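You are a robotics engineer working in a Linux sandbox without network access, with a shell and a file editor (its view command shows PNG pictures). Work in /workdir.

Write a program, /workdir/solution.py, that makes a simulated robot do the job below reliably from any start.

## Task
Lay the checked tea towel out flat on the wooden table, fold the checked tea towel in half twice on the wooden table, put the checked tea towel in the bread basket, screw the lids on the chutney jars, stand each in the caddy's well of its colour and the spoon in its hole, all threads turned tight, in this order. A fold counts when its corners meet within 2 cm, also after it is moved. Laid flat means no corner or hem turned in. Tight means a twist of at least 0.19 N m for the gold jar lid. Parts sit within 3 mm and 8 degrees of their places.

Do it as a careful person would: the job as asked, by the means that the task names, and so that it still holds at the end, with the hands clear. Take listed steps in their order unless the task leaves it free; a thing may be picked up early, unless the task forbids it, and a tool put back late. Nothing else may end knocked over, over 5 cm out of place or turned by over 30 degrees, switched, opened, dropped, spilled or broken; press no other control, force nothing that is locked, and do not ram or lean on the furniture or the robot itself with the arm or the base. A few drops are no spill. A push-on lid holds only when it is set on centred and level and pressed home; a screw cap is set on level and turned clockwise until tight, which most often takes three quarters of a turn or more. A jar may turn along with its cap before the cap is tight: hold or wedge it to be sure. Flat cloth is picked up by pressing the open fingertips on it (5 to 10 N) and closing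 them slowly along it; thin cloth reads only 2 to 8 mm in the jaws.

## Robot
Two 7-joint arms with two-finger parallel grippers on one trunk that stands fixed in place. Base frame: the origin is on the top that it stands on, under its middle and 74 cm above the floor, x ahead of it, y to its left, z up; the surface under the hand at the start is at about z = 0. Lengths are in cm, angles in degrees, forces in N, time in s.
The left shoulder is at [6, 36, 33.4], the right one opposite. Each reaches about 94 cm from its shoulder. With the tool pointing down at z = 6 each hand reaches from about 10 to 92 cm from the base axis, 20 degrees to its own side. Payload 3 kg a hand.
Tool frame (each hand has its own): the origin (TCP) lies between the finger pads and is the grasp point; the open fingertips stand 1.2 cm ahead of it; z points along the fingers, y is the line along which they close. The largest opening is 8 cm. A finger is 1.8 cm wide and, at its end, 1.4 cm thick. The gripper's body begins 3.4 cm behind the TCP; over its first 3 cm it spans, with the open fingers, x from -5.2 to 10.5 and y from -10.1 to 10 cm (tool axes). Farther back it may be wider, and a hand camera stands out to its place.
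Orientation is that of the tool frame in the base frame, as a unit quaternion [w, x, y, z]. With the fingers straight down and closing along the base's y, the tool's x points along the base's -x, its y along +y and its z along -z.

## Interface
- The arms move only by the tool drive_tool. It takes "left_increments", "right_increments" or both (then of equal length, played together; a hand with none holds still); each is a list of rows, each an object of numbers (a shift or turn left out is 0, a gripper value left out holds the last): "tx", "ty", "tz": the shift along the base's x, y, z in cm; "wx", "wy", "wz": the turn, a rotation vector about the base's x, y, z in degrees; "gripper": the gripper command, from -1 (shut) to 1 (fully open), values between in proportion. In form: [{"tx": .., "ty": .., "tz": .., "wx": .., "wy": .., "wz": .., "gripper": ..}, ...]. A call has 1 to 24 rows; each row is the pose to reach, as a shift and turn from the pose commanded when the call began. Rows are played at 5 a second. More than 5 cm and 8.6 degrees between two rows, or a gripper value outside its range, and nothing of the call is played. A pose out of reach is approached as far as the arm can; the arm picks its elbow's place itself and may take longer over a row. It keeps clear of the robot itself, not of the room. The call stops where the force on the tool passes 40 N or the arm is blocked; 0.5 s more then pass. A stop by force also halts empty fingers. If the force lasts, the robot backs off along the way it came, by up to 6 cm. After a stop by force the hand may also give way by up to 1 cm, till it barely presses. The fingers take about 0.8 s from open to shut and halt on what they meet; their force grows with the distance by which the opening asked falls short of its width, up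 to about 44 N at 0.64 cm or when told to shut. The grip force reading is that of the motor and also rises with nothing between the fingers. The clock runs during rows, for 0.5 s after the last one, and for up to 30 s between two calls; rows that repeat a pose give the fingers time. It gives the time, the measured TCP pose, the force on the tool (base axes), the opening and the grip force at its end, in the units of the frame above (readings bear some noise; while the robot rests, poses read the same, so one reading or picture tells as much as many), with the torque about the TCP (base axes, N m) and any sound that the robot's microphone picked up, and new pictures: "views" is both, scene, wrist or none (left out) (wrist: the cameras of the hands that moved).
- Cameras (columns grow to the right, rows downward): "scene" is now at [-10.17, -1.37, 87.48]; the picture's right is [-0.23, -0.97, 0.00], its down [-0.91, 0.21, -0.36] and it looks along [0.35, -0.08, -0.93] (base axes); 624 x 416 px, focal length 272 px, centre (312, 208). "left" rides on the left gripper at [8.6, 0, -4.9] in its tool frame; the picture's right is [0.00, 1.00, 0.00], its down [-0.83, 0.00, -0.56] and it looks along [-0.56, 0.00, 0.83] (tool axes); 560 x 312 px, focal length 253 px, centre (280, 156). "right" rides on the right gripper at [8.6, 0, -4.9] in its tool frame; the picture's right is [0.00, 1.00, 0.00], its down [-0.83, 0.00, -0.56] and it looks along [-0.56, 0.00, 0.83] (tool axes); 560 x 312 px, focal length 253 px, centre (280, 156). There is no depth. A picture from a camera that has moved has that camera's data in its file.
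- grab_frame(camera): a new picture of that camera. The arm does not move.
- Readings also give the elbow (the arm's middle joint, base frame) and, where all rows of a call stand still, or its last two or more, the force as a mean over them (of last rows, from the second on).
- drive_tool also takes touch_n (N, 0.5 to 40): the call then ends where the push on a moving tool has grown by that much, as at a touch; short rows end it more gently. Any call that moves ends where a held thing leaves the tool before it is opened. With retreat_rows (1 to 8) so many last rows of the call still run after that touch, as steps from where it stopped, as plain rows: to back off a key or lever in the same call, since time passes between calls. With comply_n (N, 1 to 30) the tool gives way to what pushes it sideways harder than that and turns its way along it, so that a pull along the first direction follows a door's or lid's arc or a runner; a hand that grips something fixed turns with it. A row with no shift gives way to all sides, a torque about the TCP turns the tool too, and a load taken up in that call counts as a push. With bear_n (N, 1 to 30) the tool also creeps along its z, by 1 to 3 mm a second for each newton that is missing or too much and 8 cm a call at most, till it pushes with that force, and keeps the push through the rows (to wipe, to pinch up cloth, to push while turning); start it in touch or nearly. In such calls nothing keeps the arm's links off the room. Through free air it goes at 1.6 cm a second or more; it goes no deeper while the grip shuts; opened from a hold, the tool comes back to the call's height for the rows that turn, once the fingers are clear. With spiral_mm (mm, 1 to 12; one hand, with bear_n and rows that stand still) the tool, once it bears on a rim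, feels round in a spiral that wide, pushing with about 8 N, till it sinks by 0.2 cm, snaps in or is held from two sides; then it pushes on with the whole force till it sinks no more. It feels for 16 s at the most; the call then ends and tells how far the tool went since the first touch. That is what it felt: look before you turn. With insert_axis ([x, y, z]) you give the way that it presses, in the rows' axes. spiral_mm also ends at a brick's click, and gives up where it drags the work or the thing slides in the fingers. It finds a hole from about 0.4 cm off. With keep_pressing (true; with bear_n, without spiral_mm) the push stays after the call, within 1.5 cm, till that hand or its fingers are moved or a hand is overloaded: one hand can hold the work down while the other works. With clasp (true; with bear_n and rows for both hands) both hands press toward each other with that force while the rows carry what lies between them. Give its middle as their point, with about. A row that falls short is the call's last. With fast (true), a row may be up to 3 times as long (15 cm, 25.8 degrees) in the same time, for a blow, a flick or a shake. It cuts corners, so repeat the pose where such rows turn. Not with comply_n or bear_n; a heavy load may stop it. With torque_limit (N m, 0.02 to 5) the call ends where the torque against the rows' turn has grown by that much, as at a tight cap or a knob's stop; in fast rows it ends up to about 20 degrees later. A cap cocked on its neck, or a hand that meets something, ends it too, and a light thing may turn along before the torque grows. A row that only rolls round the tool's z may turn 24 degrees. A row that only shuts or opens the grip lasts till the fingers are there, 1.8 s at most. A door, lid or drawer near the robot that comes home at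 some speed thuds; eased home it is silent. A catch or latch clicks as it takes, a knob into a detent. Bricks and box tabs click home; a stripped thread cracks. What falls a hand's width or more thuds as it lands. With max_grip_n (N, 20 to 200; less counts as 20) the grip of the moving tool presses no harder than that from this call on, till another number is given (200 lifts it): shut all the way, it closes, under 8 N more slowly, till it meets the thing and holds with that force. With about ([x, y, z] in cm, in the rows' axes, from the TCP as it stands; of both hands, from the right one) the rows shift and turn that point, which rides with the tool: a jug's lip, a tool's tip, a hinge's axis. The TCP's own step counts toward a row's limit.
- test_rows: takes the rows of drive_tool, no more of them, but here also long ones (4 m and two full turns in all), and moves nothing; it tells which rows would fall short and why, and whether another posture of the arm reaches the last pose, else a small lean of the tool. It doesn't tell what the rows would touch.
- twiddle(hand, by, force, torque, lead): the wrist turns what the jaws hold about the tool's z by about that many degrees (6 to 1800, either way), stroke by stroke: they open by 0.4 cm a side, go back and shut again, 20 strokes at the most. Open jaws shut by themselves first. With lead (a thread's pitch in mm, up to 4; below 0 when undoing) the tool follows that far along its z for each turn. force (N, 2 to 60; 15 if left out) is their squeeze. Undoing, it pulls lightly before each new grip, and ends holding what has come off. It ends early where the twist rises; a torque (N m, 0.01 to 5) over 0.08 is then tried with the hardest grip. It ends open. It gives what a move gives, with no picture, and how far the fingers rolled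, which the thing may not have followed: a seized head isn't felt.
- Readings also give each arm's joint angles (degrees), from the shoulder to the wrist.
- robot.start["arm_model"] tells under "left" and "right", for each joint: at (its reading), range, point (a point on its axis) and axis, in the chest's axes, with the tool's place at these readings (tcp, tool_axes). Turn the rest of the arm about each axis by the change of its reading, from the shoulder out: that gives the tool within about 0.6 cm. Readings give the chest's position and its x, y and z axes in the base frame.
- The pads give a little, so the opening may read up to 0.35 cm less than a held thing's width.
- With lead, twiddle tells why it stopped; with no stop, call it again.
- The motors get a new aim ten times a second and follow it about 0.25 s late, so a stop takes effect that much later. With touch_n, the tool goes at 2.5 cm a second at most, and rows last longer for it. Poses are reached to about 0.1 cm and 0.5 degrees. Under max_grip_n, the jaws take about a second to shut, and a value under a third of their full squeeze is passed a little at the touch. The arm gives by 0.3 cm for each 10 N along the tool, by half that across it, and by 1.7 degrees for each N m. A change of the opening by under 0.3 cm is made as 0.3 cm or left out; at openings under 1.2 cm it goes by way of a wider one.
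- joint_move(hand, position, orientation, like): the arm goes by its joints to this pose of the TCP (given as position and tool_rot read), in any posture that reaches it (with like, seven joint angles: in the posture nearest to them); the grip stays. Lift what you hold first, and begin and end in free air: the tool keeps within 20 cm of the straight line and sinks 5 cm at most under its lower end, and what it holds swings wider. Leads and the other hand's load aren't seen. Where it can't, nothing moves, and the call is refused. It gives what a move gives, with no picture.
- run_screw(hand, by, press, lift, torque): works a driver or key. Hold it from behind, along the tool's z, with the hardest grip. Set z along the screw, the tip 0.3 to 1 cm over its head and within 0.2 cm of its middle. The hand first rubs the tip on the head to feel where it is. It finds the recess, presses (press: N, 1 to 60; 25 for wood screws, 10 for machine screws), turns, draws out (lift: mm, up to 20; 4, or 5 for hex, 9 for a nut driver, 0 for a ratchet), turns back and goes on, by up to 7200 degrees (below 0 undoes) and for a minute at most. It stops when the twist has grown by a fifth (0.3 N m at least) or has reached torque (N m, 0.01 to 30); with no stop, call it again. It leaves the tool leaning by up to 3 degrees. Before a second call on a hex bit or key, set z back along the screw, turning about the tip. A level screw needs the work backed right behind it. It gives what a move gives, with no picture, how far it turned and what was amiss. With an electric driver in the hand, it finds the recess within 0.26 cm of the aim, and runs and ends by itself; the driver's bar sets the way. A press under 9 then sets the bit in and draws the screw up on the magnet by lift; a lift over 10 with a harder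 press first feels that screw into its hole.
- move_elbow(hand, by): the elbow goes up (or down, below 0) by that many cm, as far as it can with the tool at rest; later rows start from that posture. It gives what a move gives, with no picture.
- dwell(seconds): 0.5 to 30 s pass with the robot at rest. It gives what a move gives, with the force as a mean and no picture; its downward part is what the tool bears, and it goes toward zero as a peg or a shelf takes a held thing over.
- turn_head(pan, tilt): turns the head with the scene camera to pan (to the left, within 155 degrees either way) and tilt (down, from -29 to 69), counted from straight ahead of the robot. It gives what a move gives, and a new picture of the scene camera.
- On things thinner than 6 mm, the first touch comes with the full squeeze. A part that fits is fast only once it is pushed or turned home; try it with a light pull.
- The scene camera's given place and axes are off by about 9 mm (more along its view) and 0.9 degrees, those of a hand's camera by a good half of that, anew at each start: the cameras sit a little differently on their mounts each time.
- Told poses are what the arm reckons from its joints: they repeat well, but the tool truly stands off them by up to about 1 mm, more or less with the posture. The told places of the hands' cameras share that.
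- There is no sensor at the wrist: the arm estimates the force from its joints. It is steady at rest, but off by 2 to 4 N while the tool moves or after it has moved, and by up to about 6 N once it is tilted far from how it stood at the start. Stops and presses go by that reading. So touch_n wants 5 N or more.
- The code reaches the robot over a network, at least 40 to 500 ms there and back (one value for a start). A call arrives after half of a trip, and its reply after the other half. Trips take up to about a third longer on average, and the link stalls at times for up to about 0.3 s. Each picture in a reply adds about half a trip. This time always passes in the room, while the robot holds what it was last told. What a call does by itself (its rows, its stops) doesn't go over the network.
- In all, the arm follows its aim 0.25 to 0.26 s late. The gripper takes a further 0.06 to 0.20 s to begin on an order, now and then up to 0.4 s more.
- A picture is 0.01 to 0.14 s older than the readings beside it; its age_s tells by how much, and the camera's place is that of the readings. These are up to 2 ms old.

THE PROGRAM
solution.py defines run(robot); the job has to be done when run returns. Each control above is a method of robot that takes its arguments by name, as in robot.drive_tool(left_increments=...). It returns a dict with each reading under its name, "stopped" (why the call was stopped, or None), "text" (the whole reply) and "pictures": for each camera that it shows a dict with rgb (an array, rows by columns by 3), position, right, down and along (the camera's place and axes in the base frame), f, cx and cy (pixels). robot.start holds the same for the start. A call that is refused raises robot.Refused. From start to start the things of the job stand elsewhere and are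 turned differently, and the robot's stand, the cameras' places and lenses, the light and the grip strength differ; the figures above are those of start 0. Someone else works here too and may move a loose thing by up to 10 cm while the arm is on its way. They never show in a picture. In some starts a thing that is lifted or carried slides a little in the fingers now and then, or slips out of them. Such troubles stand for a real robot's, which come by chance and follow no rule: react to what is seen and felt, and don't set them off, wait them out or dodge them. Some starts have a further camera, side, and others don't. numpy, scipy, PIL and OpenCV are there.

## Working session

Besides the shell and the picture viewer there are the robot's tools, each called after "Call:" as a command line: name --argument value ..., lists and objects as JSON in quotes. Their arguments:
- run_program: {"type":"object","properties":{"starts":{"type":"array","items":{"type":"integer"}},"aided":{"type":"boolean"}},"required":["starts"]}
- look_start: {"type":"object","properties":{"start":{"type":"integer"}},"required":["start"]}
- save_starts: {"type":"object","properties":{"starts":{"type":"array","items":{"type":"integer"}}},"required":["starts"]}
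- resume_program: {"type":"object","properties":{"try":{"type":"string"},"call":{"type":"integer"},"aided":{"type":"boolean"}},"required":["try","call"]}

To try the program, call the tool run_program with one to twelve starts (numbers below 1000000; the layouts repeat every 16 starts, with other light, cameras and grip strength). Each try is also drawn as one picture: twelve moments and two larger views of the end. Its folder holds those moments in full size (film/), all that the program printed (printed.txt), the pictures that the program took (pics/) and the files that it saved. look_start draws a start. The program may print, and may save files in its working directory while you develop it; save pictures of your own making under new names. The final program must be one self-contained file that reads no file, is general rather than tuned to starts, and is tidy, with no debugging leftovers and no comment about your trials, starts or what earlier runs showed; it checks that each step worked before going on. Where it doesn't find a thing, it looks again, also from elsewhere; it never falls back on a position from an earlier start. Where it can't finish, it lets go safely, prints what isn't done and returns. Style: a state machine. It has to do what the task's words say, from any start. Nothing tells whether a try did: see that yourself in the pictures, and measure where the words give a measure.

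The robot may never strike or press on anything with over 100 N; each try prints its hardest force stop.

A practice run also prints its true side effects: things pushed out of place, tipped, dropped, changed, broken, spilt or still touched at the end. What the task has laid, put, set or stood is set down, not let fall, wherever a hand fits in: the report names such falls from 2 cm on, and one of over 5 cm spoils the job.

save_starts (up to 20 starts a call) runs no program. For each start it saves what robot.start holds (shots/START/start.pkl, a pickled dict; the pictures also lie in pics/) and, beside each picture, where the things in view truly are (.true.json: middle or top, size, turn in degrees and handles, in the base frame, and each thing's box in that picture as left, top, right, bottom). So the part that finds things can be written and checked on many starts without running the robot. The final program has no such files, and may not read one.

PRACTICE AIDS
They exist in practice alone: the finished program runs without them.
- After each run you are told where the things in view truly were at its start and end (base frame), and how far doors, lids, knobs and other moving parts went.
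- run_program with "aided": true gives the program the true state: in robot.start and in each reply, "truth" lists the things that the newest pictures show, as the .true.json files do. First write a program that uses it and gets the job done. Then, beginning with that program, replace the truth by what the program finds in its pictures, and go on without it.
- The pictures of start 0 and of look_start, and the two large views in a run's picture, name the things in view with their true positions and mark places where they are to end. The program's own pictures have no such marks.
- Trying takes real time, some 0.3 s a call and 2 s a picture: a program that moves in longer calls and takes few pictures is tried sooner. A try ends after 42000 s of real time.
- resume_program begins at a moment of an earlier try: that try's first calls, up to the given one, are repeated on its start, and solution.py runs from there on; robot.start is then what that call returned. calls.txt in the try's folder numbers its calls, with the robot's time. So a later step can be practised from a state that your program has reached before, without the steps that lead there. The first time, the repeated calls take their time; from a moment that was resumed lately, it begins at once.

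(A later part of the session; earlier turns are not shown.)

```bash
cd /workdir; sed -n 1,300p src/g_towel.py
```

```text
# ---------------------------------------------------------------- the towel

CLEAR_AREA = vec(57.0, 29.2)  # the middle of the free part of the table that both hands reach
HANG_HEIGHT = 53.0
EDGE_INSET, EDGE_OPENING = 3.9, 4.5  # how far inside an edge the inner finger is set, and the jaws' opening
CRUMPLED, FLAT, HALVED, QUARTERED, IN_BASKET = range(5)
SIZE = {FLAT: (WIDTH, LENGTH), HALVED: (WIDTH / 2 + 0.5, LENGTH + 0.3), QUARTERED: (WIDTH / 2 + 0.6, LENGTH / 2 + 0.6)}
TOLERANCE = {FLAT: 1.6, HALVED: 2.2, QUARTERED: 2.2}  # how far the outline may stray before a stage counts as lost
LAYERS = {FLAT: 1, HALVED: 2, QUARTERED: 4}
TABLE_EDGE, OVERHANG = 50.4, 2.7  # the table's left edge, and how far cloth stands over it without drooping
PLACE = {FLAT: vec(59.5, 29.8), HALVED: vec(46.0, TABLE_EDGE + OVERHANG - 7.8), QUARTERED: vec(55.5, TABLE_EDGE + OVERHANG - 7.8)}
LEEWAY = {FLAT: (0.7, 0.9, 4.0), HALVED: (1.5, 0.4, 1.5), QUARTERED: (3.0, 0.7, 4.0)}  # in x, y and yaw
FLAP = 4.3  # how much cloth a fold takes into the jaws
DRAWN_TO = 20.1  # how near the far edge comes to where the lifted one lay; nearer if the jaws took more
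HOLD = 1.6  # how far from their ends corners are gripped by the faces
TURN_OVER = [(-0.9, 0.3, -95, -60), (-0.6, 0.65, -100, -35), (-0.1, 0.88, -110, -15), (0.4, 0.75, -110, -10),
             (0.75, 0.45, -110, 0), (0.93, 0.22, -100, 30), (1.0, 0.13, -100, 58)]  # ahead and up from the crease, lean, roll
SWEEP = [(19, -0.5, 2.0), (15, 2.7, 1.0), (9, 8.3, 1.0), (-0.5, 17.5, 1.0)]  # back and to the right from the corners, and up
GIVING, TAKING = pose((37, -14), 29, -60, 55), pose((38.15, -16.0), 27.2, -60, -60)
INTO_BASKET = [(23, 27, -58, -56, 0), (23, 24.5, -58, -56, 0), (18, 20, -58, -56, -10), (11.5, 13.5, -64, -48, -20),
               (5, 8, -75, -32, -22), (1.5, 5.3, -84, -20, -19), (0, 4.4, -87, -15, -17)]  # way still to go, z, yaw, lean, roll


def abreast(span, stations):
    """Paths for both hands side by side along y, from stations (x, y of the middle, z, tilt toward +x, lean).

    The lean tips the right hand, and with it its camera, over the towel and away from what stands beside it.
    """
    return {"left": [pose((x, y + span / 2), z, -90, 0, tilt) for x, y, z, tilt, _ in stations],
            "right": [pose((x, y - span / 2), z, 90, -lean, -tilt) for x, y, z, tilt, lean in stations]}


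def hanging_from(xy, z=HANG_HEIGHT):
    """The left hand's pose for holding the towel up over a place, leaning outward to keep the wrist low."""
    return pose(xy, z, heading(np.asarray(xy) - SHOULDER["left"]), 50 * z / HANG_HEIGHT)


def across_corner(corner, opening):
    """The grasp that closes across a corner's axis, with both fingers on the cloth."""
    return pose(corner.xy + (opening - 1.2) * toward(corner.inward), 0, corner.inward)


def along_edge(corner, side, offset=2.0):
    """The grasp that gathers an edge next to its corner; `side` is 1 for the corner's left edge, -1 for its right."""
    along, inward = corner.inward + 45 * side, corner.inward - 45 * side
    return pose(corner.xy + offset * toward(along) + (EDGE_INSET - EDGE_OPENING / 2) * toward(inward), 0, along)


def near_grasp(hand, corner):
    """The grasp at this hand's end of an edge that faces the robot."""
    return along_edge(corner, 1 if hand == "right" else -1)


class Fold:
    """Places the hands for the first fold. Distances count from `origin` along `way`, toward the edge that stays."""

    HOLDS = {"left": (18.5, 0, 0.96), "right": (-17.5, -15, 1.0)}  # how far left of the middle, lean, a factor on heights

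    def __init__(self, origin, way):
        self.origin, self.way = origin, way

    def point(self, along, left=0.0):
        return self.origin + np.multiply.outer(along, self.way) + np.multiply.outer(left, left_of(self.way))

    def pose(self, hand, along, z):
        side, lean, factor = self.HOLDS[hand]
        xy = self.point(along, side)
        return pose(xy, factor * z, nearest_turn(heading(-side * left_of(self.way)), mid_yaw(hand, xy)), lean)

    def paths(self, stations):
        return {hand: [self.pose(hand, *station) for station in stations] for hand in HANDS}


class TowelWork:
    """States for the towel. Each one returns the state that follows.

    The towel is hung from one corner to find the opposite one, stretched between these two to bring
    out a third, and spread from a long edge. Both hands fold it, and the right one trails it into the basket.
    """

    def __init__(self, worker):
        self.worker = worker
        self.stage = CRUMPLED
        self.towel = None
        self.box = None
        self.basket = None
        self.laid = False  # whether the towel lies as `lay_flat` left it
        overview = Towel(View(worker.reading["pictures"]["scene"], Lens()), vec(37, -20), 55, last_row=np.inf)
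        self.place = overview.centre if overview.found else CLEAR_AREA  # where the towel was last seen

    def undone(self):
        return ["laying the towel flat", "folding the towel once", "folding the towel again",
                "putting the towel in the basket"][self.stage:]

    # ---- looking

    def look(self, hand, xy, height, reach=32.0):
        """The towel as seen from above a place."""
        yaws = [0.0] if norm(xy - CLEAR_AREA) < 1 else heading(xy - SHOULDER[hand]) + vec(0, -40, 40)
        self.worker.travel(hand, [view_pose(xy - height * math.tan(math.radians(27.5 + lean)) * toward(yaw), height, yaw, lean)
                                  for lean in (-18.5, -5, 10) for yaw in yaws], over=14.0)
        return Towel(self.worker.view(hand), xy, reach)

    def look_over(self, xy):
        """The towel as seen over a place by the hand on that side, with the other one out of the way."""
        if xy[1] < -34:
            self.worker.park("left")
            return Towel(self.worker.look_down("right", xy, 42, -26.0, over=22.0), xy)
        self.worker.park("right")
        if xy[1] > 36 and self.stage > FLAT:
            return Towel(self.worker.look_down("left", xy, 36, -26.0, yaws=(90, 70)), xy)
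        return self.look("left", CLEAR_AREA if norm(xy - CLEAR_AREA) < 12 else xy, 47 if xy[1] > 0 else 38)

    def find_towel(self):
        """Looks from one place after another till a picture shows all of the towel."""
        places = [self.place, CLEAR_AREA, vec(35, 0), vec(28, -22), vec(35, -55), vec(30, 30)]
        for _ in range(9):
            xy = places.pop(0)
            with contextlib.suppress(OutOfReach):
                towel = self.look_over(xy)
                if towel.found and towel.area > 60:
                    self.towel, self.place = towel, towel.centre
                    if towel.whole or norm(towel.centre - xy) < 3:
                        return towel
                    places.insert(0, towel.centre)
            places.append(xy)
        raise Setback("the towel is not to be seen")

    def look_at_basket(self):
        """Looks down from one place after another till the basket is seen from above; returns that view."""
        places = [vec(25, -55), vec(30, -75), vec(30, -30), vec(50, -70)]
        places = places if self.basket is None else [self.basket.centre] + places
        while places:
            xy = places.pop(0)
            with contextlib.suppress(OutOfReach):
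                view = self.worker.look_down("right", xy, 42, -26.0, over=22.0)
                self.basket = find_basket(view, xy, 22)
                if self.basket is not None:
                    return view
        raise Setback("the basket is not to be seen")

    def look_close(self, hand):
        """The towel as the hand sees it from over its grasp; it has to lie where it was seen before."""
        here = self.worker.pose(hand)[:2]
        towel = Towel(self.worker.view(hand), here, 16.0)
        if towel.found:
            expected = self.towel.rim[towel.grid.at(towel.in_sight, self.towel.rim) > 0.9]
            gaps = np.linalg.norm(expected[::3, None] - towel.outline[::3], axis=2).min(axis=1)
            if len(gaps) and np.percentile(gaps, 60) < 1.2:
                return towel
        raise Setback("the towel is no longer where it was")

    def confirm(self, hand, corner):
        """The same corner as the hand's camera sees it from close by."""
        return next((seen for seen in self.look_close(hand).corners() if norm(seen.xy - corner.xy) < 2.0), corner)

    def misfit(self, stage):
        """How far the towel's outline is from the rectangle that it makes at this stage."""
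        self.box, stray = self.towel.rectangle()
        size = vec(self.box.depth, self.box.breadth)
        return max(stray, *np.abs((size if stage == FLAT else np.sort(size)) - SIZE[stage]))

    def way_back(self):
        """The shift in x and y and the turn that bring the towel to the place for its next step."""
        return np.r_[PLACE[self.stage] - self.box.centre, -self.box.yaw]

    def near_edge(self):
        """The true corners of a long edge that faces the robot, one for each hand, or None."""
        for right, left in itertools.permutations(self.towel.corners(0.55), 2):
            along = heading(left.xy - right.xy)
            turns = (nearest_turn(right.inward - along + 45, 0), nearest_turn(left.inward - along + 135, 0))
            if LENGTH - 3.5 < norm(left.xy - right.xy) < LENGTH + 1 and abs(along - 90) < 30 and max(map(abs, turns)) < 33:
                return {"left": left, "right": right}
        return None

    def free_corner(self, hand):
        """A corner of the towel, or else one of its tips, that this hand can pinch; or None.

        Hung from a corner whose long edge is its right one, the towel later shows a long edge uppermost.
        """
        towel = self.towel
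        tips = [towel.tip(toward(heading(vec(55, 10) - towel.centre) + turn)) for turn in (0, 60, -60, 120, -120, 180)]
        return next((corner for corner in sorted(towel.corners(0.6), key=towel.long_side) + tips
                     if norm(corner.xy - SHOULDER[hand]) > 42 and self.placed(hand, across_corner(corner, 5.0)) is not None), None)

    # ---- handling

    def placed(self, hand, grasp):
        """The grasp within the wrist's range, leant and turned as little as keeps the hand clear; or None."""
        middle = mid_yaw(hand, grasp)
        yaws = np.clip(nearest_turn(grasp[3], middle) + vec(0, 15, -15, 30, -30), middle - YAW_RANGE, middle + YAW_RANGE)
        options = [pose(grasp, 1.3, yaw, lean) for yaw in yaws for lean in (0, -8, -15, -25)]
        return next((p for p in options if self.worker.is_free(p) and 33 < norm(p[:2] - SHOULDER[hand]) < 78), None)

    def hover(self, grasps, opening):
        """Brings the hands over their grasps; returns these as the hands can take them."""
        grasps = {hand: self.placed(hand, p) for hand, p in grasps.items()}
        if any(p is None for p in grasps.values()):
            raise Setback("there is no room for the hand at the towel")
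        for hand in sorted(grasps):
            self.worker.travel(hand, at_height(grasps[hand], 13), over=13, opening=opening)
        return grasps

    def pinch_corner(self, hand, corner):
        """Pinches a corner across its axis, a little wider and farther in after each miss."""
        for opening in (5.0, 5.5, 6.0):
            grasp = self.hover({hand: across_corner(corner, opening)}, opening)[hand]
            corner = self.confirm(hand, corner)
            if self.worker.pinch({hand: pose(across_corner(corner, opening), *grasp[2:])}, opening):
                return
        raise Setback("the towel's corner could not be pinched")

    def pinch_edges(self, corners, grasp_at):
        """Pinches next to these corners, given for each hand. A hand that misses tries again, wider."""
        grasps = self.hover({hand: grasp_at(hand, corner) for hand, corner in corners.items()}, EDGE_OPENING)
        grasps = {hand: pose(grasp_at(hand, self.confirm(hand, corners[hand])), *p[2:]) for hand, p in grasps.items()}
        for extra in (0.0, 0.5, 1.0):
            if self.worker.pinch(grasps, EDGE_OPENING + extra):
                return
            grasps = {hand: p for hand, p in grasps.items() if not self.worker.has_cloth(hand)}
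        raise Setback("the towel could not be pinched")

    def span(self):
        return norm(self.worker.pose("left")[:2] - self.worker.pose("right")[:2])

    def tauten(self, longest):
        """Draws the left hand away from the right till the cloth pulls; returns how far apart they end."""
        worker = self.worker
        left, right = worker.pose("left"), worker.pose("right")
        if not worker.move(left=pose((left[0], right[1] + longest), *left[2:]), step=0.4, opening=0, touch_n=6):
            worker.move(left=shifted(worker.pose("left"), (0, -1.0)), opening=0)
        worker.check_cloth(*HANDS)
        return self.span()

    def slide(self, xy, shift, layers, turn=0.0, yaw=None):
        """Presses the left hand's open fingertips on the towel here, draws it along and turns it."""
        worker = self.worker
        yaws = nearest_turn(heading(shift) if yaw is None else yaw, mid_yaw("left", xy) - turn / 2, 180) + vec(0, 30, -30, 60, -60, 90, -90)
        presses = [pose(xy, 0, yaw, 15 * math.cos(math.radians(yaw)) * (xy[0] > 60)) for yaw in yaws]
        presses = [at_height(p, contact_height(p, layers) - 0.3) for p in presses]
        press = next((p for p in presses if all(worker.is_free(shifted(p, k * shift, 0, k * turn), 8.0) for k in (0, 0.5, 1))), None)
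        if press is None:
            raise Setback("there is no room for the hand at the towel")
        worker.travel("left", at_height(press, 3), over=12, opening=8.0)
        worker.move(left=press, step=0.3)
        shares = np.linspace(0, 1, 1 + min(MAX_ROWS, math.ceil(norm(shift) / 0.7 + abs(turn) / 2)))[1:]
        worker.play({"left": [dict(zip(ROW_KEYS, vec(*(k * shift), 0, 0, 0, k * (2 - k) * turn))) for k in shares]})
        worker.lift("left", 10)
        self.place = self.place + shift

    def grip_overhang(self, grasp):
        """Takes all layers that stand over the table's edge by their faces. Drawing back as it closes combs their tips out."""
        worker = self.worker
        grasp = pose((grasp[0], TABLE_EDGE + FINGERTIP + 0.25), 0.1, *grasp[3:])
        worker.move(left=[pose(grasp, 22, grasp[3]), shifted(grasp, (0, 8), 11), shifted(grasp, (0, 5))], opening=6.5)
        worker.move(left=grasp, step=1.0, touch_n=8)
        worker.shut_gently("left", vec(0, 0.5, 0.4))

    def take_edge(self, fold):
        """Scoops up the cloth next to both ends of the edge that is to be folded over."""
        worker, missing = self.worker, HANDS
        if not all(worker.is_free(fold.pose(hand, FLAP - 2.75, FINGERTIP)) for hand in HANDS):
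            raise Setback("there is no room for the hands at the towel")
        for hand, z in zip(HANDS, (13, 8)):
            worker.travel(hand, fold.pose(hand, FLAP - 2.75, z), over=z + 2, opening=5.5)
        self.look_close("left")
        for _ in range(3):
            worker.scoop({hand: fold.pose(hand, FLAP, 0) for hand in missing}, -fold.way, 5.5)
            missing = [hand for hand in missing if not worker.has_cloth(hand)]
            if not missing:
                return
        raise Setback("the towel's edge could not be taken")

    def far_edge(self, guess, way):
        """The middle of the edge that trails on the table, and the way toward it; each camera gives what is near it."""
        points = [np.empty((0, 2))]
        for hand in HANDS:
            towel = Towel(self.worker.view(hand), guess, LENGTH / 2 + 12, z=0.25, last_row=np.inf)
            if towel.found:
                points.append(towel.rim[np.abs((towel.rim - self.worker.pose(hand)[:2]) @ left_of(way)) < 19])
        return fit_end(np.concatenate(points), guess, way, LENGTH)

    def wipe_open(self, fold, flap):
        """Lets go of a folded-over edge. The trailing finger catches its turned-back hem, lifts it over and presses it.

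        A step gives that finger's place from where the cloth was pinned, its height over the cloth and the jaws' opening.
        """
        back_off = [(-0.9, 1.3, 2.0), (-1.5, 1.3, 4.0), (-2.0, 1.3, 6.0)] + [(-2.2, 1.3, 8.0)] * 4
        stroke = [(-2.2, 0.6), (-2.2, 0.25), (-1.4, 0.2), (-0.6, 0.2), (0.2, 0.2), (0.9, 0.25), (1.6, 0.4), (2.3, 0.7),
                  (3.0, 0.95), (3.7, 0.9), (4.2, 0.6)] + [(FLAP, up) for up in (0.25, 0.0, -0.2, -0.28, 1.0, 3.0)]

        def at(hand, along, up, width):
            roll = np.interp(along, (0.2, 3.0), (4, 13))
            p = fold.pose(hand, along + np.interp(along, (0, FLAP), (-flap, -FLAP)) + width / 2, 0)
            slope = math.sin(math.radians(roll))
            z = contact_height(p, 2) + up + (width / 2 + 1.4) * slope
            return tipped(shifted(p, -FINGERTIP * slope * fold.way, z), fold.way, roll)
```

```bash
cd /workdir; sed -n 300,561p src/g_towel.py
```

```text
        for steps in (back_off, [(along, up, np.clip(6.3 - along, 2.7, 8.0)) for along, up in stroke]):
            self.worker.play_grips({hand: [self.worker.pose(hand)] + [at(hand, *step) for step in steps] for hand in HANDS},
                                   [step[2] for step in steps])
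        self.worker.move(**{hand: shifted(self.worker.pose(hand), -3 * fold.way, 8) for hand in HANDS})

    def stroke_down(self, xy, stroke):
        """Strokes a corner flat with the left hand's shut fingers, and presses it at the stroke's end."""
        worker, press = self.worker, pose(xy, FINGERTIP + 2.4 * PLY, heading(stroke) - 90)
        worker.travel("left", shifted(press, -stroke, 4), over=press[2] + 6, opening=0)
        worker.move(left=[shifted(press, -stroke, 0.7), shifted(press, z=0.25)], step=1.0)
        worker.move(left=[shifted(press, z=-0.25), shifted(press, z=0.4)], step=0.3)
        worker.lift("left", 8)

    # ---- states

    def survey(self):
        """Looks at the towel and picks the step that brings it on from how it lies."""
        towel = self.find_towel()
        if self.stage == CRUMPLED or self.misfit(self.stage) > TOLERANCE[self.stage]:
            self.stage = FLAT if self.misfit(FLAT) < 1.0 and towel.evenness(self.box) > 0.78 else CRUMPLED
        if self.stage == HALVED and self.box.breadth > self.box.depth:
            return self.turn_strip
        if self.stage != CRUMPLED:
            if (np.abs(self.way_back()) > LEEWAY[self.stage]).any():
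                return self.bring_back
            return {FLAT: self.fold_once, HALVED: self.fold_again, QUARTERED: self.take_corners}[self.stage]
        if self.laid and self.misfit(FLAT) < 5.5 and self.box.point(self.box.depth / 2, 0)[0] < 72:
            return self.smooth
        edge = self.near_edge()
        if edge and not self.laid and all(self.placed(hand, near_grasp(hand, edge[hand])) is not None for hand in HANDS):
            return self.lay_flat
        return self.hang_from_corner

    def fetch(self):
        """Draws a towel that the left hand cannot reach toward the middle of the table."""
        worker = self.worker
        corner = self.free_corner("right")
        if corner is None:
            raise Setback("the towel lies out of reach")
        worker.park("left")
        self.pinch_corner("right", corner)
        held = worker.pose("right")
        worker.carry(right=[at_height(held, 14), pose((39, max(held[1], -30)), 16, 0), pose((41, 2), 4, 45)])
        worker.release(["right"])
        self.place = vec(38, -12)
        return self.survey

    def hang_from_corner(self):
        """Lifts the towel by one corner and trails it down, so that the opposite corner comes to lie at its end."""
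        worker, towel = self.worker, self.towel
        corner = self.free_corner("left")
        if corner is None:
            return self.fetch
        worker.park("right")
        self.pinch_corner("left", corner)
        start, held = vec(42, -14), worker.pose("left")
        over = np.clip(towel.centre, (34, -24), (49, 36))
        worker.carry(left=[at_height(held, 8), hanging_from((held[:2] + over) / 2, 26), hanging_from(over),
                           hanging_from((41, (over[1] + start[1]) / 2)), hanging_from(start)], step=4.0)
        self.place, self.laid = CLEAR_AREA, False
        worker.carry(left=[hanging_from((43, -8), 41), pose((47, 16), 27, -70, 20), pose((54, 51), 14, -90)], step=3.0)
        return self.stretch_diagonal

    def stretch_diagonal(self):
        """Takes the towel's end with the right hand and lays it down from its diagonal, the side corners trailing."""
        worker = self.worker
        self.towel = self.look("right", vec(49, 18), 32)
        if not self.towel.found:
            raise Setback("the towel's end is not to be seen")
        self.pinch_corner("right", self.towel.tip(vec(0, -1)))
        worker.carry(**abreast(32, [(48, 29, 18, 0, 0), (47, 24, 31, 0, 0)]))
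        span = self.tauten(45)
        y = 8.0 + span / 2
        worker.carry(**abreast(span, [(56, y, 31, 25, 15), (71, y, 31, 55, 15)]), step=4.0)
        paths = abreast(span, [(71, y, 25, 55, 20), (65, y, 21, 40, 20), (55, y, 12, 15, 15), (45, y, 4.5, 0, 5)])
        paths["left"].append(pose((41, 47), 3, -90))
        paths["right"].append(pose((40, 7), 3, 90))
        worker.carry(**paths, step=2.5)
        worker.release(["left"])
        return self.spread_from_edge

    def spread_from_edge(self):
        """Takes the other end of the long edge that the right hand holds, and spreads the towel from that edge.

        That edge has to lie uppermost, or the other half of the towel would hang over it.
        """
        worker = self.worker
        self.towel = towel = self.look("left", CLEAR_AREA, 47)
        held = worker.pose("right")[:2]
        corners = [corner for corner in towel.corners() if corner.xy[0] > held[0] + 8] if towel.found else []
        corner = max(corners, key=lambda corner: norm(corner.xy - held), default=None)
        if corner is None or not 28 < norm(corner.xy - held) < 40 or towel.skew(corner) > 5:
            worker.release(["right"])
            return self.survey
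        self.pinch_edges({"left": corner}, lambda _, seen: shifted(along_edge(seen, -1, 1.3), yaw=180))

        def across(span, stations):
            return {"left": [pose((x, y + span / 2), z, 0, 0.3 * lean, -25) for x, y, z, lean in stations],
                    "right": [pose((x, y - span / 2), z, 90 + lean / 2, lean) for x, y, z, lean in stations]}

        worker.carry(left=[at_height(worker.pose("left"), 8)], right=[pose((44, 10), 10, 90)])
        worker.carry(**across(29, [(48, 25, 22, 0), (44, 25, 35, -20)]))
        worker.carry(**across(self.tauten(32) - 1, [(39, 27.5, 35, -40), (39, 27.5, 34, -40)]))
        worker.call("dwell", seconds=2.0)  # from rest, a brisk start leaves the hem behind, so that it is not turned under
        worker.carry(left=[pose((48.5, 43), 26, 0, -12, -25), pose((57, 44), 18, 0, 5, -25), pose((64, 45), 9.5, 5, 15, -15),
                           pose((68, 45), 3.5, 10, 15)],
                     right=[pose((48.5, 12), 26, 70, -40), pose((55, 14), 17, 85, -30, -6), pose((61.5, 17), 9, 100, -18, -13),
                            pose((65, 18), 3.5, 115, -7, -20)], step=4.5)
        worker.release(HANDS)
        return self.survey

    def lay_flat(self):
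        """Takes the clean near edge by both ends and lays the towel down toward the robot."""
        worker = self.worker
        self.pinch_edges(self.near_edge(), near_grasp)
        span, y = LENGTH - 4.2, CLEAR_AREA[1]
        worker.carry(**abreast(min(span, self.span()), [(47, y, 18, 0, 0), (52, y, 33, 15, 15)]), step=4.0)
        worker.carry(**abreast(span, [(73, y, 33, 55, 15)]), step=3.0)
        worker.call("dwell", seconds=2.0)  # a hem that swings forward as it lands is turned under
        worker.carry(**abreast(span, [(73, y, 30.5, 55, 15), (69, y, 28, 50, 15), (65, y, 24.7, 40, 15)]), step=1.2)
        worker.carry(**abreast(span, [(57, y, 17, 20, 10), (46, y, 5, 0, 0), (42, y, 1.75, 0, 0)]), step=2.5)
        worker.play({hand: [{"tx": -w / 2, "gripper": gripper_value(w)} for w in (0, 1.25, 2.5, 2.5)] for hand in HANDS})
        worker.release(HANDS, 2.5)
        self.laid = True
        return self.survey

    def smooth(self):
        """Slides the towel by its far edge, which draws out what is tucked under at the near one."""
        self.slide(self.box.point(self.box.depth / 2 - 2.2, 0), 4.3 * self.box.ahead, 1)
        return self.survey

    def bring_back(self):
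        """Slides the towel by its leading side to where the hands can work on it."""
        box, shift, turn = self.box, self.way_back()[:2], self.way_back()[2]
        if abs(turn) > LEEWAY[self.stage][2] and norm(shift) < 2.5:
            shift = shift + (3.0, -2.0)  # cloth follows a small turn only while it slides
        shares = np.abs([unit(shift) @ box.ahead, unit(shift) @ box.left])
        room = (vec(box.depth, box.breadth) / 2 - np.maximum(3.5, 1.5 + 5.4 * shares[::-1])) / (shares + 1e-6)
        self.slide(box.centre + (room.min() * unit(shift) if self.stage == FLAT else 0), shift, LAYERS[self.stage], turn)
        return self.survey

    def fold_once(self):
        """Lifts the near edge, which draws the far one within reach, and lays it on that."""
        worker, half = self.worker, WIDTH / 2
        fold = Fold(self.box.point(-half, 0), self.box.ahead)
        self.take_edge(fold)
        self.stage = CRUMPLED
        worker.carry(**fold.paths([(FLAP, 8), (2.5, 11.1), (2.0, 18.5)]), step=2.5)
        worker.carry(**fold.paths([(DRAWN_TO - half, 14.5)]), step=2.0)
        edge, way = self.far_edge(fold.point(DRAWN_TO), fold.way)
        flap = FLAP + float(np.clip(0.8 * (fold.point(DRAWN_TO) - edge) @ fold.way, -1.5, 1.5))
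        fold, radius = Fold(edge, way), half - flap
        arc = [(along * radius - half, FINGERTIP + up * radius) for along, up in ((0.12, 1.14), (0.43, 0.94), (0.78, 0.48))]
        worker.carry(**fold.paths(arc + [(-flap - 0.9, 4.4), (-flap - 0.2, 3.1)]), step=2.0)
        self.wipe_open(fold, flap)
        self.stage, self.place = HALVED, fold.point(-half / 2)
        worker.park("right")
        for side, turn, length in ((-1, 0, 2.5), (1, 35, 3.5)):
            self.stroke_down(fold.point(-1.0, side * (LENGTH / 2 - 1.0)), length * toward(heading(way) + turn))
        return self.survey

    def turn_strip(self):
        """Turns the halved towel so that its open side faces the table's edge."""
        press = self.box.point(1.0, 2.3)
        self.slide(press, vec(49, 40) - press, 2, 93 - self.box.yaw, self.box.yaw - 20)
        return self.survey

    def fold_again(self):
        """Takes the near pair of corners where it stands over the table's edge, and turns it over onto the far pair."""
        worker, box, radius = self.worker, self.box, LENGTH / 2 - HOLD
        self.grip_overhang(pose(box.point(-radius, 6.5), 0, 90, -100, -80))
        crease = worker.pose("left")[:2] + (radius + 0.4) * box.ahead - 0.3 * box.left
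        self.stage = CRUMPLED
        worker.carry(left=[pose(crease + ahead * radius * box.ahead, up * radius, 90, lean, roll)
                           for ahead, up, lean, roll in TURN_OVER], step=2.0)
        self.let_go_outward()
        self.stage, self.place = QUARTERED, box.point(LENGTH / 4, 0)
        return self.open_flap

    def let_go_outward(self):
        """Opens the left hand upward at the table's edge, and draws the lower finger out."""
        worker, end = self.worker, self.worker.pose("left")
        widths = vec(0.8, 1.6, 2.4, 2.4)
        worker.play_grips({"left": [end] + [shifted(end, z=width / 2) for width in widths]}, widths)
        worker.move(left=[shifted(end, (-0.5, 4), 1.2), pose((end[0] - 6, end[1] + 7), 14, 90, -90), pose((52, 50), 28, 90)], step=3.0)

    def open_flap(self):
        """The half that was turned over by one corner trails its other one; a finger sweeps that into place."""
        for _ in range(3):
            towel = self.find_towel()
            self.box, stray = towel.rectangle()
            box = self.box
            if stray < 1.5 and towel.evenness(box) > 0.6 or abs(box.depth - LENGTH / 2) > 5:
                break
            far = box.corners()[2]
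            path = [pose(far - back * box.ahead - right * box.left, FINGERTIP + up, box.yaw + 38) for back, right, up in SWEEP]
            self.worker.travel("left", at_height(path[0], 8), over=12, opening=0)
            self.worker.move(left=path, step=1.0)
            self.worker.lift("left", 12)
        return self.survey

    def take_corners(self):
        """Lifts the folded towel by the faces of all four corners."""
        self.grip_overhang(pose(self.box.corners()[2] - (HOLD + 0.3, 0), 0, -52, 52, -80))
        self.stage, held, inward = CRUMPLED, self.worker.pose("left")[:2], toward(-142)
        self.worker.carry(left=[pose(held + way * inward, z, -52, 52, roll)
                                for way, z, roll in ((0, 4, -60), (3, 11, -35), (8, 19, -12), (12, 27, 0))], step=2.5)
        return self.hand_over

    def hand_over(self):
        """The right hand grips the towel just below the corners."""
        worker, outward = self.worker, toward(GIVING[3])
        self.look_at_basket()
        worker.travel("right", shifted(TAKING, 12 * outward, 5), over=34, opening=7.0)
        worker.carry(left=GIVING)
        self.place = GIVING[:2]
        worker.move(right=TAKING, step=1.5)
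        worker.shut_gently("right")
        worker.grip("left", 3.0)
        worker.move(left=shifted(GIVING, -12 * outward, 8))
        worker.park("left")
        return self.put_in_basket

    def put_in_basket(self):
        """Lays the towel down along the basket's diagonal and lets go just over its floor."""
        worker, basket = self.worker, self.basket
        end, back = basket.point(7.0, 3.7), toward(basket.yaw - 147)
        path = [pose(end + distance * back, z, basket.yaw + yaw, lean, roll) for distance, z, yaw, lean, roll in INTO_BASKET]
        worker.carry(right=path[0])
        worker.call("dwell", seconds=1.5)
        self.place = basket.centre
        worker.carry(right=path[1:-1], step=2.0)
        worker.move(right=path[-1], step=0.5, opening=0, touch_n=10)
        worker.release(["right"], 3.0, 8.0)
        self.stage = QUARTERED
        return self.check_basket

    def check_basket(self):
        towel = Towel(self.look_at_basket(), self.basket.centre, z=BASKET_FLOOR + 1.0)
        if towel.found:
            self.place = towel.centre
            local = (towel.outline - self.basket.centre) @ np.array([self.basket.ahead, self.basket.left]).T
            if (np.abs(local) < (BASKET_LENGTH / 2, BASKET_WIDTH / 2)).all():
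                self.stage = IN_BASKET
                return None
        raise Setback("the towel does not lie inside the basket")

    def recover(self):
        """Lays down what the hands still hold, and gets them clear."""
        worker = self.worker
        holding = [hand for hand in HANDS if worker.has_cloth(hand) and worker.pose(hand)[2] > 10]
        for hand in HANDS:
            if hand not in holding:
                worker.release([hand])
                worker.park(hand)
        if holding:
            high = float(np.clip(max(worker.pose(hand)[2] for hand in holding), 12, 35))
            paths = abreast(float(np.clip(self.span(), 20, 28)), [(46, 27, high, 0, 0), (53, 27, 3.5, 0, 0)])
            worker.move(**{hand: paths[hand] for hand in holding}, step=3.0)
            self.place = CLEAR_AREA
            worker.release(holding)
```

```bash
cd /workdir; cat src/h_jars.py
```

```text
# ---------------------------------------------------------------- the jars and the spoon

BENCH = vec(22, 10)  # about the middle between the tray and the caddy
LID_OPENING = 6.5
THREAD_DEPTH = 0.23  # a lid sinks at least this far as it runs down its thread
SPOON_GRIP_HEIGHT, SPOON_LEAN = 8.3, -40.0
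SPOON_WAITS = pose((58, 40), 12, 0, SPOON_LEAN)
OPEN, CAPPED, TIGHT, STOOD = "open", "capped", "tight", "stood"


class JarWork:
    """States for the jars and the spoon. Each one returns the state that follows.

    The spoon stands too close to the jars for a hand to work on them, so the left hand takes it
    first and holds it aside while the right hand closes the jars and stands them in the caddy.
    """

    def __init__(self, worker):
        self.worker = worker
        self.caddy = None
        self.jars = {}  # colour: middle
        self.stage = dict.fromkeys(COLOURS, OPEN)
        self.lids = []  # (middle, level of the top) of the loose lids
        self.loose_height = {}  # colour: the hand's height while it bore on the lid before the first turn
        self.holder = None
        self.spoon_tip = None  # where the held spoon's tip is from the TCP, ahead and to the left
        self.spoon_turn = 0.0
        self.spoon_stood = False
        self.colour = COLOURS[0]  # the jar that is being worked on
        self.taken_at = None  # the pose at which the right hand took what it holds

    def undone(self):
        steps = [f"screwing the lid on the {c} jar" for c in COLOURS if self.stage[c] in (OPEN, CAPPED)]
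        steps += [f"standing the {c} jar in its well" for c in COLOURS if self.stage[c] != STOOD]
        return steps + ([] if self.spoon_stood else ["standing the spoon in its hole"])

    # ---- looking

    def search(self, hand, find, what, first=None):
        """Looks down from one place after another until `find` sees what it is after."""
        places = [(BENCH + vec(*shift), 36) for shift in ((0, 0), (6, -9), (7, 7), (-4, -5), (18, 0))]
        for xy, height in ([first] if first else []) + places:
            try:
                found = find(self.worker.look_down(hand, xy, height, -26.0))
            except Setback:
                continue
            if found is not None:
                return found
        raise Setback(f"{what} is not to be seen")

    def calibrate_cameras(self):
        """Learns how each hand's camera sits, from views of the caddy at several turns and heights."""
        worker = self.worker
        worker.move(left=[pose((45, 10), 32, -20), PARKED["left"]], right=PARKED["right"])
        for hand, side in (("right", 1), ("left", -1)):
            worker.lenses[hand].mount = np.zeros(6)
            self.caddy = Caddy(*self.search(hand, lambda view: find_empty_wells(view, BENCH, 25), "the caddy"))
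            sightings = []
            for yaw, ahead, height, lean in ((140, 0, 23, -22), (105, 5, 34, -30), (90, -3, 23, -24),
                                             (40, -9, 24, -12), (10, 4, 34, -32), (-25, 0, 23, -30)):
                goal = view_pose(self.caddy.centre + ahead * toward(side * yaw), height, side * yaw, lean)
                path = worker.route(hand, goal, 16.0)
                if path is not None:
                    worker.move(**{hand: path})
                    view = worker.view(hand)
                    wells = find_empty_wells(view, self.caddy.centre, 12)
                    sightings += [] if wells is None else [(view, np.array(wells))]
            if len(sightings) < 3 or calibrate(worker.lenses[hand], sightings) > 0.25:
                raise Setback(f"the {hand} camera's views of the caddy don't agree")
            worker.park(hand)

    def take_stock(self, view):
        """Notes where the caddy, the jars and the loose lids are; None unless this view shows them all."""
        lids = find_lids(view, BENCH, 30)
        caddy = self.caddy_in(view, lids)
        if caddy is None:
            return None
        jars = {c: caddy.wells[c] if self.stage[c] == STOOD else find_open_jar(view, c, BENCH, 30, caddy)
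                for c in COLOURS}
        high = [xy for xy, level in lids if level > 5 and all(j is None or norm(xy - j) > 2 for j in jars.values())]
        covered = [c for c in COLOURS if jars[c] is None]
        if len(high) < len(covered) or any(c not in self.jars for c in covered):
            return None
        choice = min(itertools.permutations(high, len(covered)),
                     key=lambda spots: sum(norm(xy - self.jars[c]) ** 0.5 for c, xy in zip(covered, spots)))
        jars.update(zip(covered, choice))
        loose = [(xy, level) for xy, level in lids if all(norm(xy - jar) > 2 for jar in jars.values())]
        stage = {c: CAPPED if c in covered and self.stage[c] == OPEN else self.stage[c] for c in COLOURS}
        stage.update({c: OPEN for c in COLOURS if c not in covered and stage[c] != STOOD})
        if not loose and OPEN in stage.values():
            return None
        self.caddy, self.jars, self.lids, self.stage = caddy, jars, loose, stage
        return True

    def caddy_in(self, view, lids):
        """The caddy, from its empty wells and from the lids of the jars that stand in it."""
        if STOOD not in self.stage.values():
            wells = find_empty_wells(view, self.caddy.centre, 16)
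            return wells and Caddy(*wells)
        top = WELL_FLOOR + CLOSED_JAR_HEIGHT
        tops = [view.ground(view.project(with_height(xy, level)), top) for xy, level in lids if level > 5]
        options = [tops if self.stage[c] == STOOD else
                   [find_well(view, xy) for xy in find_discs(view, c, WELL_FLOOR, 2.1, self.caddy.wells[c], 14)]
                   for c in COLOURS]
        caddies = [Caddy(green, red) for green, red in itertools.product(*options)
                   if green is not None and red is not None and abs(norm(red - green) - 2 * WELL_OFFSET) < 0.5]
        caddies = [caddy for caddy in caddies if caddy.along @ self.caddy.along > 0.5]
        return min(caddies, key=lambda caddy: norm(caddy.centre - self.caddy.centre), default=None)

    def find_caddy(self, hand):
        near = (self.caddy.centre, 24)
        self.caddy = self.search(hand, lambda v: self.caddy_in(v, find_lids(v, BENCH, 30)), "the caddy", near)

    def find_jar(self, over):
        """Measures where the jar in hand stands, from straight above it."""
        near = self.jars[self.colour]
        view = self.worker.look_down("right", near, 21, over=over)
        if self.stage[self.colour] == OPEN:
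            jar = find_open_jar(view, self.colour, near, 2.0, self.caddy)
        else:
            jar = find_lid(view, near, TRAY_FLOOR + CLOSED_JAR_HEIGHT)
        if jar is None:
            raise Setback(f"the {self.colour} jar is no longer where it was")
        self.jars[self.colour] = jar
        return jar

    def posts(self, but):
        """What stands on the table, as upright posts, leaving out the thing at `but`."""
        posts = [(*xy, LID_RADIUS, 6.3) for xy in self.jars.values()] + [(*xy, LID_RADIUS, z) for xy, z in self.lids]
        posts = [post for post in posts if norm(post[:2] - but) > 1.5]
        if norm(self.holder - but) > 1.5:
            posts.append((*self.holder, 1.2, HOLDER_TOP))
        if norm(self.caddy.centre - but) > 6.5:
            posts += [(*(self.caddy.centre + d * self.caddy.along), 4.4, CADDY_TOP) for d in (-4, 0, 4)]
        return posts

    # ---- states

    def choose_step(self):
        if self.spoon_stood:
            return self.check_result
        if self.spoon_tip is None:
            return self.take_spoon
        if not self.worker.holds("left", 0.4, 1.2):
            self.spoon_tip = None
            raise Setback("the spoon has slipped from the hand")
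        if all(stage == STOOD for stage in self.stage.values()):
            return self.stand_spoon
        self.worker.raise_elbows(*HANDS)
        self.search("right", self.take_stock, "a jar, a lid or the caddy")
        for stage, state, order in ((CAPPED, self.screw_lid, COLOURS), (OPEN, self.cap_jar, COLOURS),
                                    (TIGHT, self.stand_jar, COLOURS[::-1])):
            for self.colour in order:
                if self.stage[self.colour] == stage:
                    return state
        return self.choose_step

    def take_spoon(self):
        worker = self.worker
        worker.park("right")
        self.search("left", self.take_stock, "a jar, a lid or the caddy")
        self.holder = self.search("left", lambda view: find_spoon(view, BENCH, 22), "the spoon")
        square = nearest_turn(heading(self.jars["green"] - self.jars["red"]) - 90, -90, 180)
        yaws = sorted(range(-130, -45, 3), key=lambda yaw: abs(yaw - square) / 100 - min(1.0, clearance(
            pose(self.holder, SPOON_GRIP_HEIGHT, yaw, SPOON_LEAN), 3, self.posts(self.holder))))
        over = SPOON_TOP + 4
        looks = [view_pose(self.holder + 6.5 * toward(yaw), 26, yaw, SPOON_LEAN) for yaw in yaws]
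        yaw = worker.travel("left", looks, over, opening=3.0)[3]
        foot = find_spoon(worker.view("left"), self.holder, 2.5)
        if foot is None:
            raise Setback("the spoon is no longer where it was")

        grasp = pose(foot, SPOON_GRIP_HEIGHT, yaw, SPOON_LEAN)
        worker.move(left=[at_height(backed_off(grasp, 5), over), backed_off(grasp, 5)])
        if not worker.move(left=grasp, step=1.5, touch_n=8):
            worker.move(left=backed_off(grasp, 5))
            raise Setback("something is in the way to the spoon")
        worker.grip("left", 0, max_grip_n=30)
        if not worker.holds("left", 0.4, 1.2):
            worker.grip("left", 3.0)
            worker.move(left=backed_off(grasp, 5))
            raise Setback("the fingers missed the spoon")
        grasp = worker.pose("left")
        self.holder, self.spoon_tip, self.spoon_turn = foot, np.zeros(2), yaw - square
        worker.move(left=shifted(grasp, z=3), step=1.0)
        worker.move(left=[shifted(grasp, z=7), view_pose(foot, grasp[2] + 16.3, yaw, SPOON_LEAN)], step=2.5)
        socket = find_hole(worker.view("left"), foot, HOLDER_TOP)
        offset = (foot if socket is None else socket) - grasp[:2]
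        self.spoon_tip = vec(offset @ toward(yaw), offset @ toward(yaw + 90))
        worker.move(left=[pose((40, 22), 16, yaw, SPOON_LEAN), SPOON_WAITS], step=3.0)
        return self.choose_step

    def take_lid(self, lid, top):
        """Takes a lid by its rim with the right hand, at a turn and lean that keep clear of its neighbours."""
        worker, posts, z = self.worker, self.posts(lid), top + 0.1
        middle = mid_yaw("right", lid)
        grasps = [pose(lid, z, yaw, lean) for yaw in np.arange(middle - 130, middle + 101, 10) for lean in (0, 12, 20)]
        grasps.sort(key=lambda g: abs(g[3] - 110) / 300 + g[4] / 100 - min(0.8, clearance(g, LID_OPENING, posts)))
        worker.travel("right", HUB["right"], over=12, opening=LID_OPENING)
        grasp = next((g for g in grasps[:40] if worker.reaches("right", [at_height(g, z + 9), g])), None)
        if grasp is None:
            raise Setback("the lid is out of reach")
        worker.move(right=at_height(grasp, z + 9))
        lid = find_lid(worker.view("right"), lid, top, reach=1.2)
        if lid is None:
            raise Setback("the lid is no longer where it was")
        worker.move(right=pose(lid, z + 5, *grasp[3:]))
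        if worker.feel_down("right", z - 0.5, step=1.0) > z + 0.75:
            raise Setback("the fingers did not get down beside the lid")
        worker.move(right=shifted(worker.pose("right"), z=0.1))
        self.close_on("lid")
        worker.lift("right", z + 8, step=2.0)

    def close_on(self, what):
        self.worker.grip("right", 0, max_grip_n=200)
        if not self.worker.holds("right", 4.9, 5.7):
            raise Setback(f"the fingers missed the {what}")
        self.taken_at = self.worker.pose("right")

    def let_go(self, z):
        self.worker.grip("right", LID_OPENING + 0.3)
        self.taken_at = None
        self.worker.lift("right", z)

    def cap_jar(self):
        worker = self.worker
        lid, top = min(self.lids, key=lambda found: norm(found[0] - self.jars[self.colour]))
        self.take_lid(lid, top)
        lean, rest = self.taken_at[4], self.taken_at[2] - top + TRAY_FLOOR + JAR_HEIGHT + 0.7
        jar = self.find_jar(over=11)
        worker.travel("right", [pose(jar, rest + 1.8, yaw, lean) for yaw in (90, 50, 130)], over=10)
        if not rest - 0.9 < worker.feel_down("right", rest - 1.0, step=0.3) < rest + 1.4:
            raise Setback("the lid did not come to rest on the jar")
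        self.let_go(11)
        self.stage[self.colour] = CAPPED
        self.loose_height.pop(self.colour, None)
        return self.screw_lid

    def press_on_lid(self, jar):
        """Sets the open fingertips on the lid and bears on it; returns the hand's height."""
        worker, lowest = self.worker, CLOSED_JAR_HEIGHT + FINGERTIP
        starts = [pose(jar, lowest + 2.4, mid_yaw("right", jar) + turn) for turn in (135, 100, 60)]
        worker.travel("right", starts, over=lowest + 2.4, opening=3.6)
        if not lowest - 0.4 < worker.feel_down("right", lowest - 0.5, step=0.4) < lowest + 1.9:
            raise Setback("the fingertips did not meet the lid")
        worker.play({"right": [{"tz": 0.0}] * 6}, bear_n=30)
        return worker.pose("right")[2]

    def turn_lid(self, jar, angle):
        """Turns the lid while the press keeps the jar from turning along, then eases off."""
        worker, sign = self.worker, math.copysign(1, angle)
        worker.play({"right": [{"wz": sign * 10.0 * i} for i in range(1, 5)]}, bear_n=30)
        drift, count = jar - worker.pose("right")[:2], math.ceil((abs(angle) - 40) / 13)
        rows = [{"wz": (angle - sign * 40) * i / count, "tx": drift[0] * min(1, i / 4), "ty": drift[1] * min(1, i / 4)}
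                for i in range(1, count + 1)]
        worker.play({"right": rows}, bear_n=30)

    def ease_off(self):
        self.worker.play({"right": [{"tz": z} for z in (0.5, 1.0, 2.4)]})

    def screw_lid(self):
        """Runs the lid down its thread, then turns on under a firm press till the jar slips on its base."""
        jar = self.find_jar(over=11)
        loose = self.loose_height.setdefault(self.colour, self.press_on_lid(jar))
        for stroke, angle in enumerate((-235, -235, -235, -235)):
            self.turn_lid(jar, angle)
            self.ease_off()
            if loose - self.press_on_lid(jar) > THREAD_DEPTH and stroke > 0:
                self.turn_lid(jar, -60)
                self.worker.play({"right": [{"tz": -0.2, "wz": -6.0 * i} for i in range(-1, 9) if i]})
                self.ease_off()
                self.stage[self.colour] = TIGHT
                return self.choose_step
        self.ease_off()
        return self.reseat_lid

    def reseat_lid(self):
        """Undoes a lid that would not run down, lifts it off and sets it on anew."""
        worker, jar = self.worker, self.find_jar(over=11)
        for _ in range(3):
            worker.travel("right", pose(jar, 9.3, mid_yaw("right", jar) - 110), over=9.3, opening=3.6)
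            worker.feel_down("right", CLOSED_JAR_HEIGHT + FINGERTIP - 0.5, step=0.4)
            self.turn_lid(jar, 200)
            self.ease_off()
        self.lids = [(self.find_jar(over=11), TRAY_FLOOR + JAR_HEIGHT + 0.7)]
        self.stage[self.colour] = OPEN
        return self.cap_jar

    def stand_jar(self):
        worker = self.worker
        self.find_caddy("right")
        jar, well = self.find_jar(over=11), self.caddy.wells[self.colour]
        posts, z = self.posts(jar), TRAY_FLOOR + CLOSED_JAR_HEIGHT - 1.0
        across = nearest_turn(self.caddy.yaw + 90, 160, 180)
        yaws = sorted(np.arange(across - 180, across + 41, 10), key=lambda yaw: abs(yaw - across) / 300 - min(
            0.8, clearance(pose(jar, z, yaw), LID_OPENING, posts)))
        worker.travel("right", [pose(jar, z + 4, yaw) for yaw in yaws], over=z + 4, opening=LID_OPENING)
        if worker.feel_down("right", z, step=1.0) > z + 0.4:
            raise Setback("the fingers did not get down beside the jar")
        self.close_on("jar")

        seated = self.taken_at[2] - TRAY_FLOOR + WELL_FLOOR
        path = self.way_to_well(jar, well, seated + 3.3, across)
        worker.lift("right", path[0][2], step=1.5)
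        worker.move(right=path, step=2.5)
        if worker.feel_down("right", seated - 0.7, step=0.4) > seated + 0.3:
            worker.feel_down("right", seated - 0.7, step=0.3, force=9)
        if worker.pose("right")[2] > seated + 1.2:
            raise Setback("the jar did not slide into its well")
        worker.move(right=shifted(worker.pose("right"), z=0.1))
        self.let_go(12)
        view = worker.look_down("right", well, 21, over=12)
        if find_lid(view, well, WELL_FLOOR + CLOSED_JAR_HEIGHT, reach=1.0) is None:
            self.jars[self.colour] = well
            raise Setback("the jar does not stand in its well")
        self.stage[self.colour] = STOOD
        return self.choose_step

    def way_to_well(self, jar, well, z, across):
        """Poses that carry a jar low round the other jar, or else over it."""
        other = next(xy for colour, xy in self.jars.items() if colour != self.colour)
        side = toward(self.caddy.yaw) * math.copysign(1, (jar - well) @ toward(self.caddy.yaw))
        for corners in ([well + 7 * side], [jar - 7 * side, well + 7 * side]):
            points = [jar] + corners + [well]
            line = np.concatenate([np.linspace(a, b, 20) for a, b in zip(points, points[1:])])
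            if np.linalg.norm(line - other, axis=1).min() > 2 * LID_RADIUS + 1.0:
                break
        else:
            points, z = [jar, well], z + 3.6
        return [pose(jar, z, self.taken_at[3])] + [pose(xy, z, across) for xy in points[1:]]

    def stand_spoon(self):
        worker = self.worker
        worker.park("right")
        seated, depth = SPOON_GRIP_HEIGHT - TRAY_FLOOR + WELL_FLOOR, CADDY_TOP - WELL_FLOOR
        worker.travel("left", pose((38, 20), 17, -90, SPOON_LEAN), over=14, step=3.0)
        yaws = sorted(range(-150, -45, 3), key=lambda yaw: abs(yaw - self.caddy.yaw - self.spoon_turn))
        yaw = next((yaw for yaw in yaws if worker.reaches("left", [
            view_pose(self.caddy.hole, 25.5, yaw, SPOON_LEAN), pose(self.caddy.hole, seated, yaw, SPOON_LEAN)])), None)
        if yaw is None:
            raise Setback("the spoon's hole is out of reach")

        def hole_in(view):
            caddy = self.caddy_in(view, find_lids(view, BENCH, 30))
            self.caddy = caddy or self.caddy
            return caddy and (caddy.hole, find_hole(view, caddy.hole, CADDY_TOP - 0.1))

        for height in (34, 25.5):
            worker.travel("left", view_pose(self.caddy.hole, height, yaw, SPOON_LEAN), over=16, step=3.0)
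            found = hole_in(worker.view("left"))
        if found is None:
            raise Setback("the caddy is not to be seen")
        hole = found[0] if found[1] is None else (found[0] + found[1]) / 2
        aim = hole - self.spoon_tip[0] * toward(yaw) - self.spoon_tip[1] * toward(yaw + 90)

        worker.move(left=[pose(aim, seated + 8, yaw, SPOON_LEAN)], step=2.5)
        highest = 0.0
        for shift in [np.zeros(2)] + [r * toward(yaw + a) for r in (0.3, 0.6) for a in (0, 180, 90, 270, 45, 225)]:
            worker.move(left=pose(aim + shift, max(highest, seated + depth + 0.8) + 0.7, yaw, SPOON_LEAN), step=2.0)
            z = worker.feel_down("left", seated - 0.5, step=0.3)
            highest = max(highest, z)
            if z < max(seated + 1.0, highest - 1.2):
                break
            worker.lift("left", z + 1.0)
        else:
            worker.lift("left", 17)
            raise Setback("the spoon did not find its hole")
        worker.grip("left", 3.0)
        self.spoon_tip, self.spoon_stood = None, True
        away = backed_off(worker.pose("left"), 4.5)
        worker.move(left=[away, at_height(away, SPOON_TOP + 4)], step=2.0)
        return self.check_result

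    def check_result(self):
        self.find_caddy("left")
        view = self.worker.look_down("left", self.caddy.hole + 2.0 * toward(self.caddy.yaw), 28, over=17)
        self.spoon_stood = spoon_stands(view, self.caddy.hole)
        if not self.spoon_stood:
            raise Setback("the spoon does not stand in its hole")
        return None

    def recover(self):
        """Puts back what the right hand still holds, and gets it clear."""
        worker = self.worker
        if self.taken_at is not None and worker.holds("right", 4.5, 5.7):
            worker.travel("right", shifted(self.taken_at, z=2.5), over=self.taken_at[2] + 7, step=2.5)
            worker.feel_down("right", self.taken_at[2] - 1.0, step=0.4)
        if worker.pose("right")[2] < 12:
            self.let_go(12)
        self.taken_at = None


def backed_off(p, distance):
    """The pose that lies this far back along the fingers."""
    return np.r_[p[:3] - distance * rotation(p).apply([0, 0, 1]), p[3:]]
```

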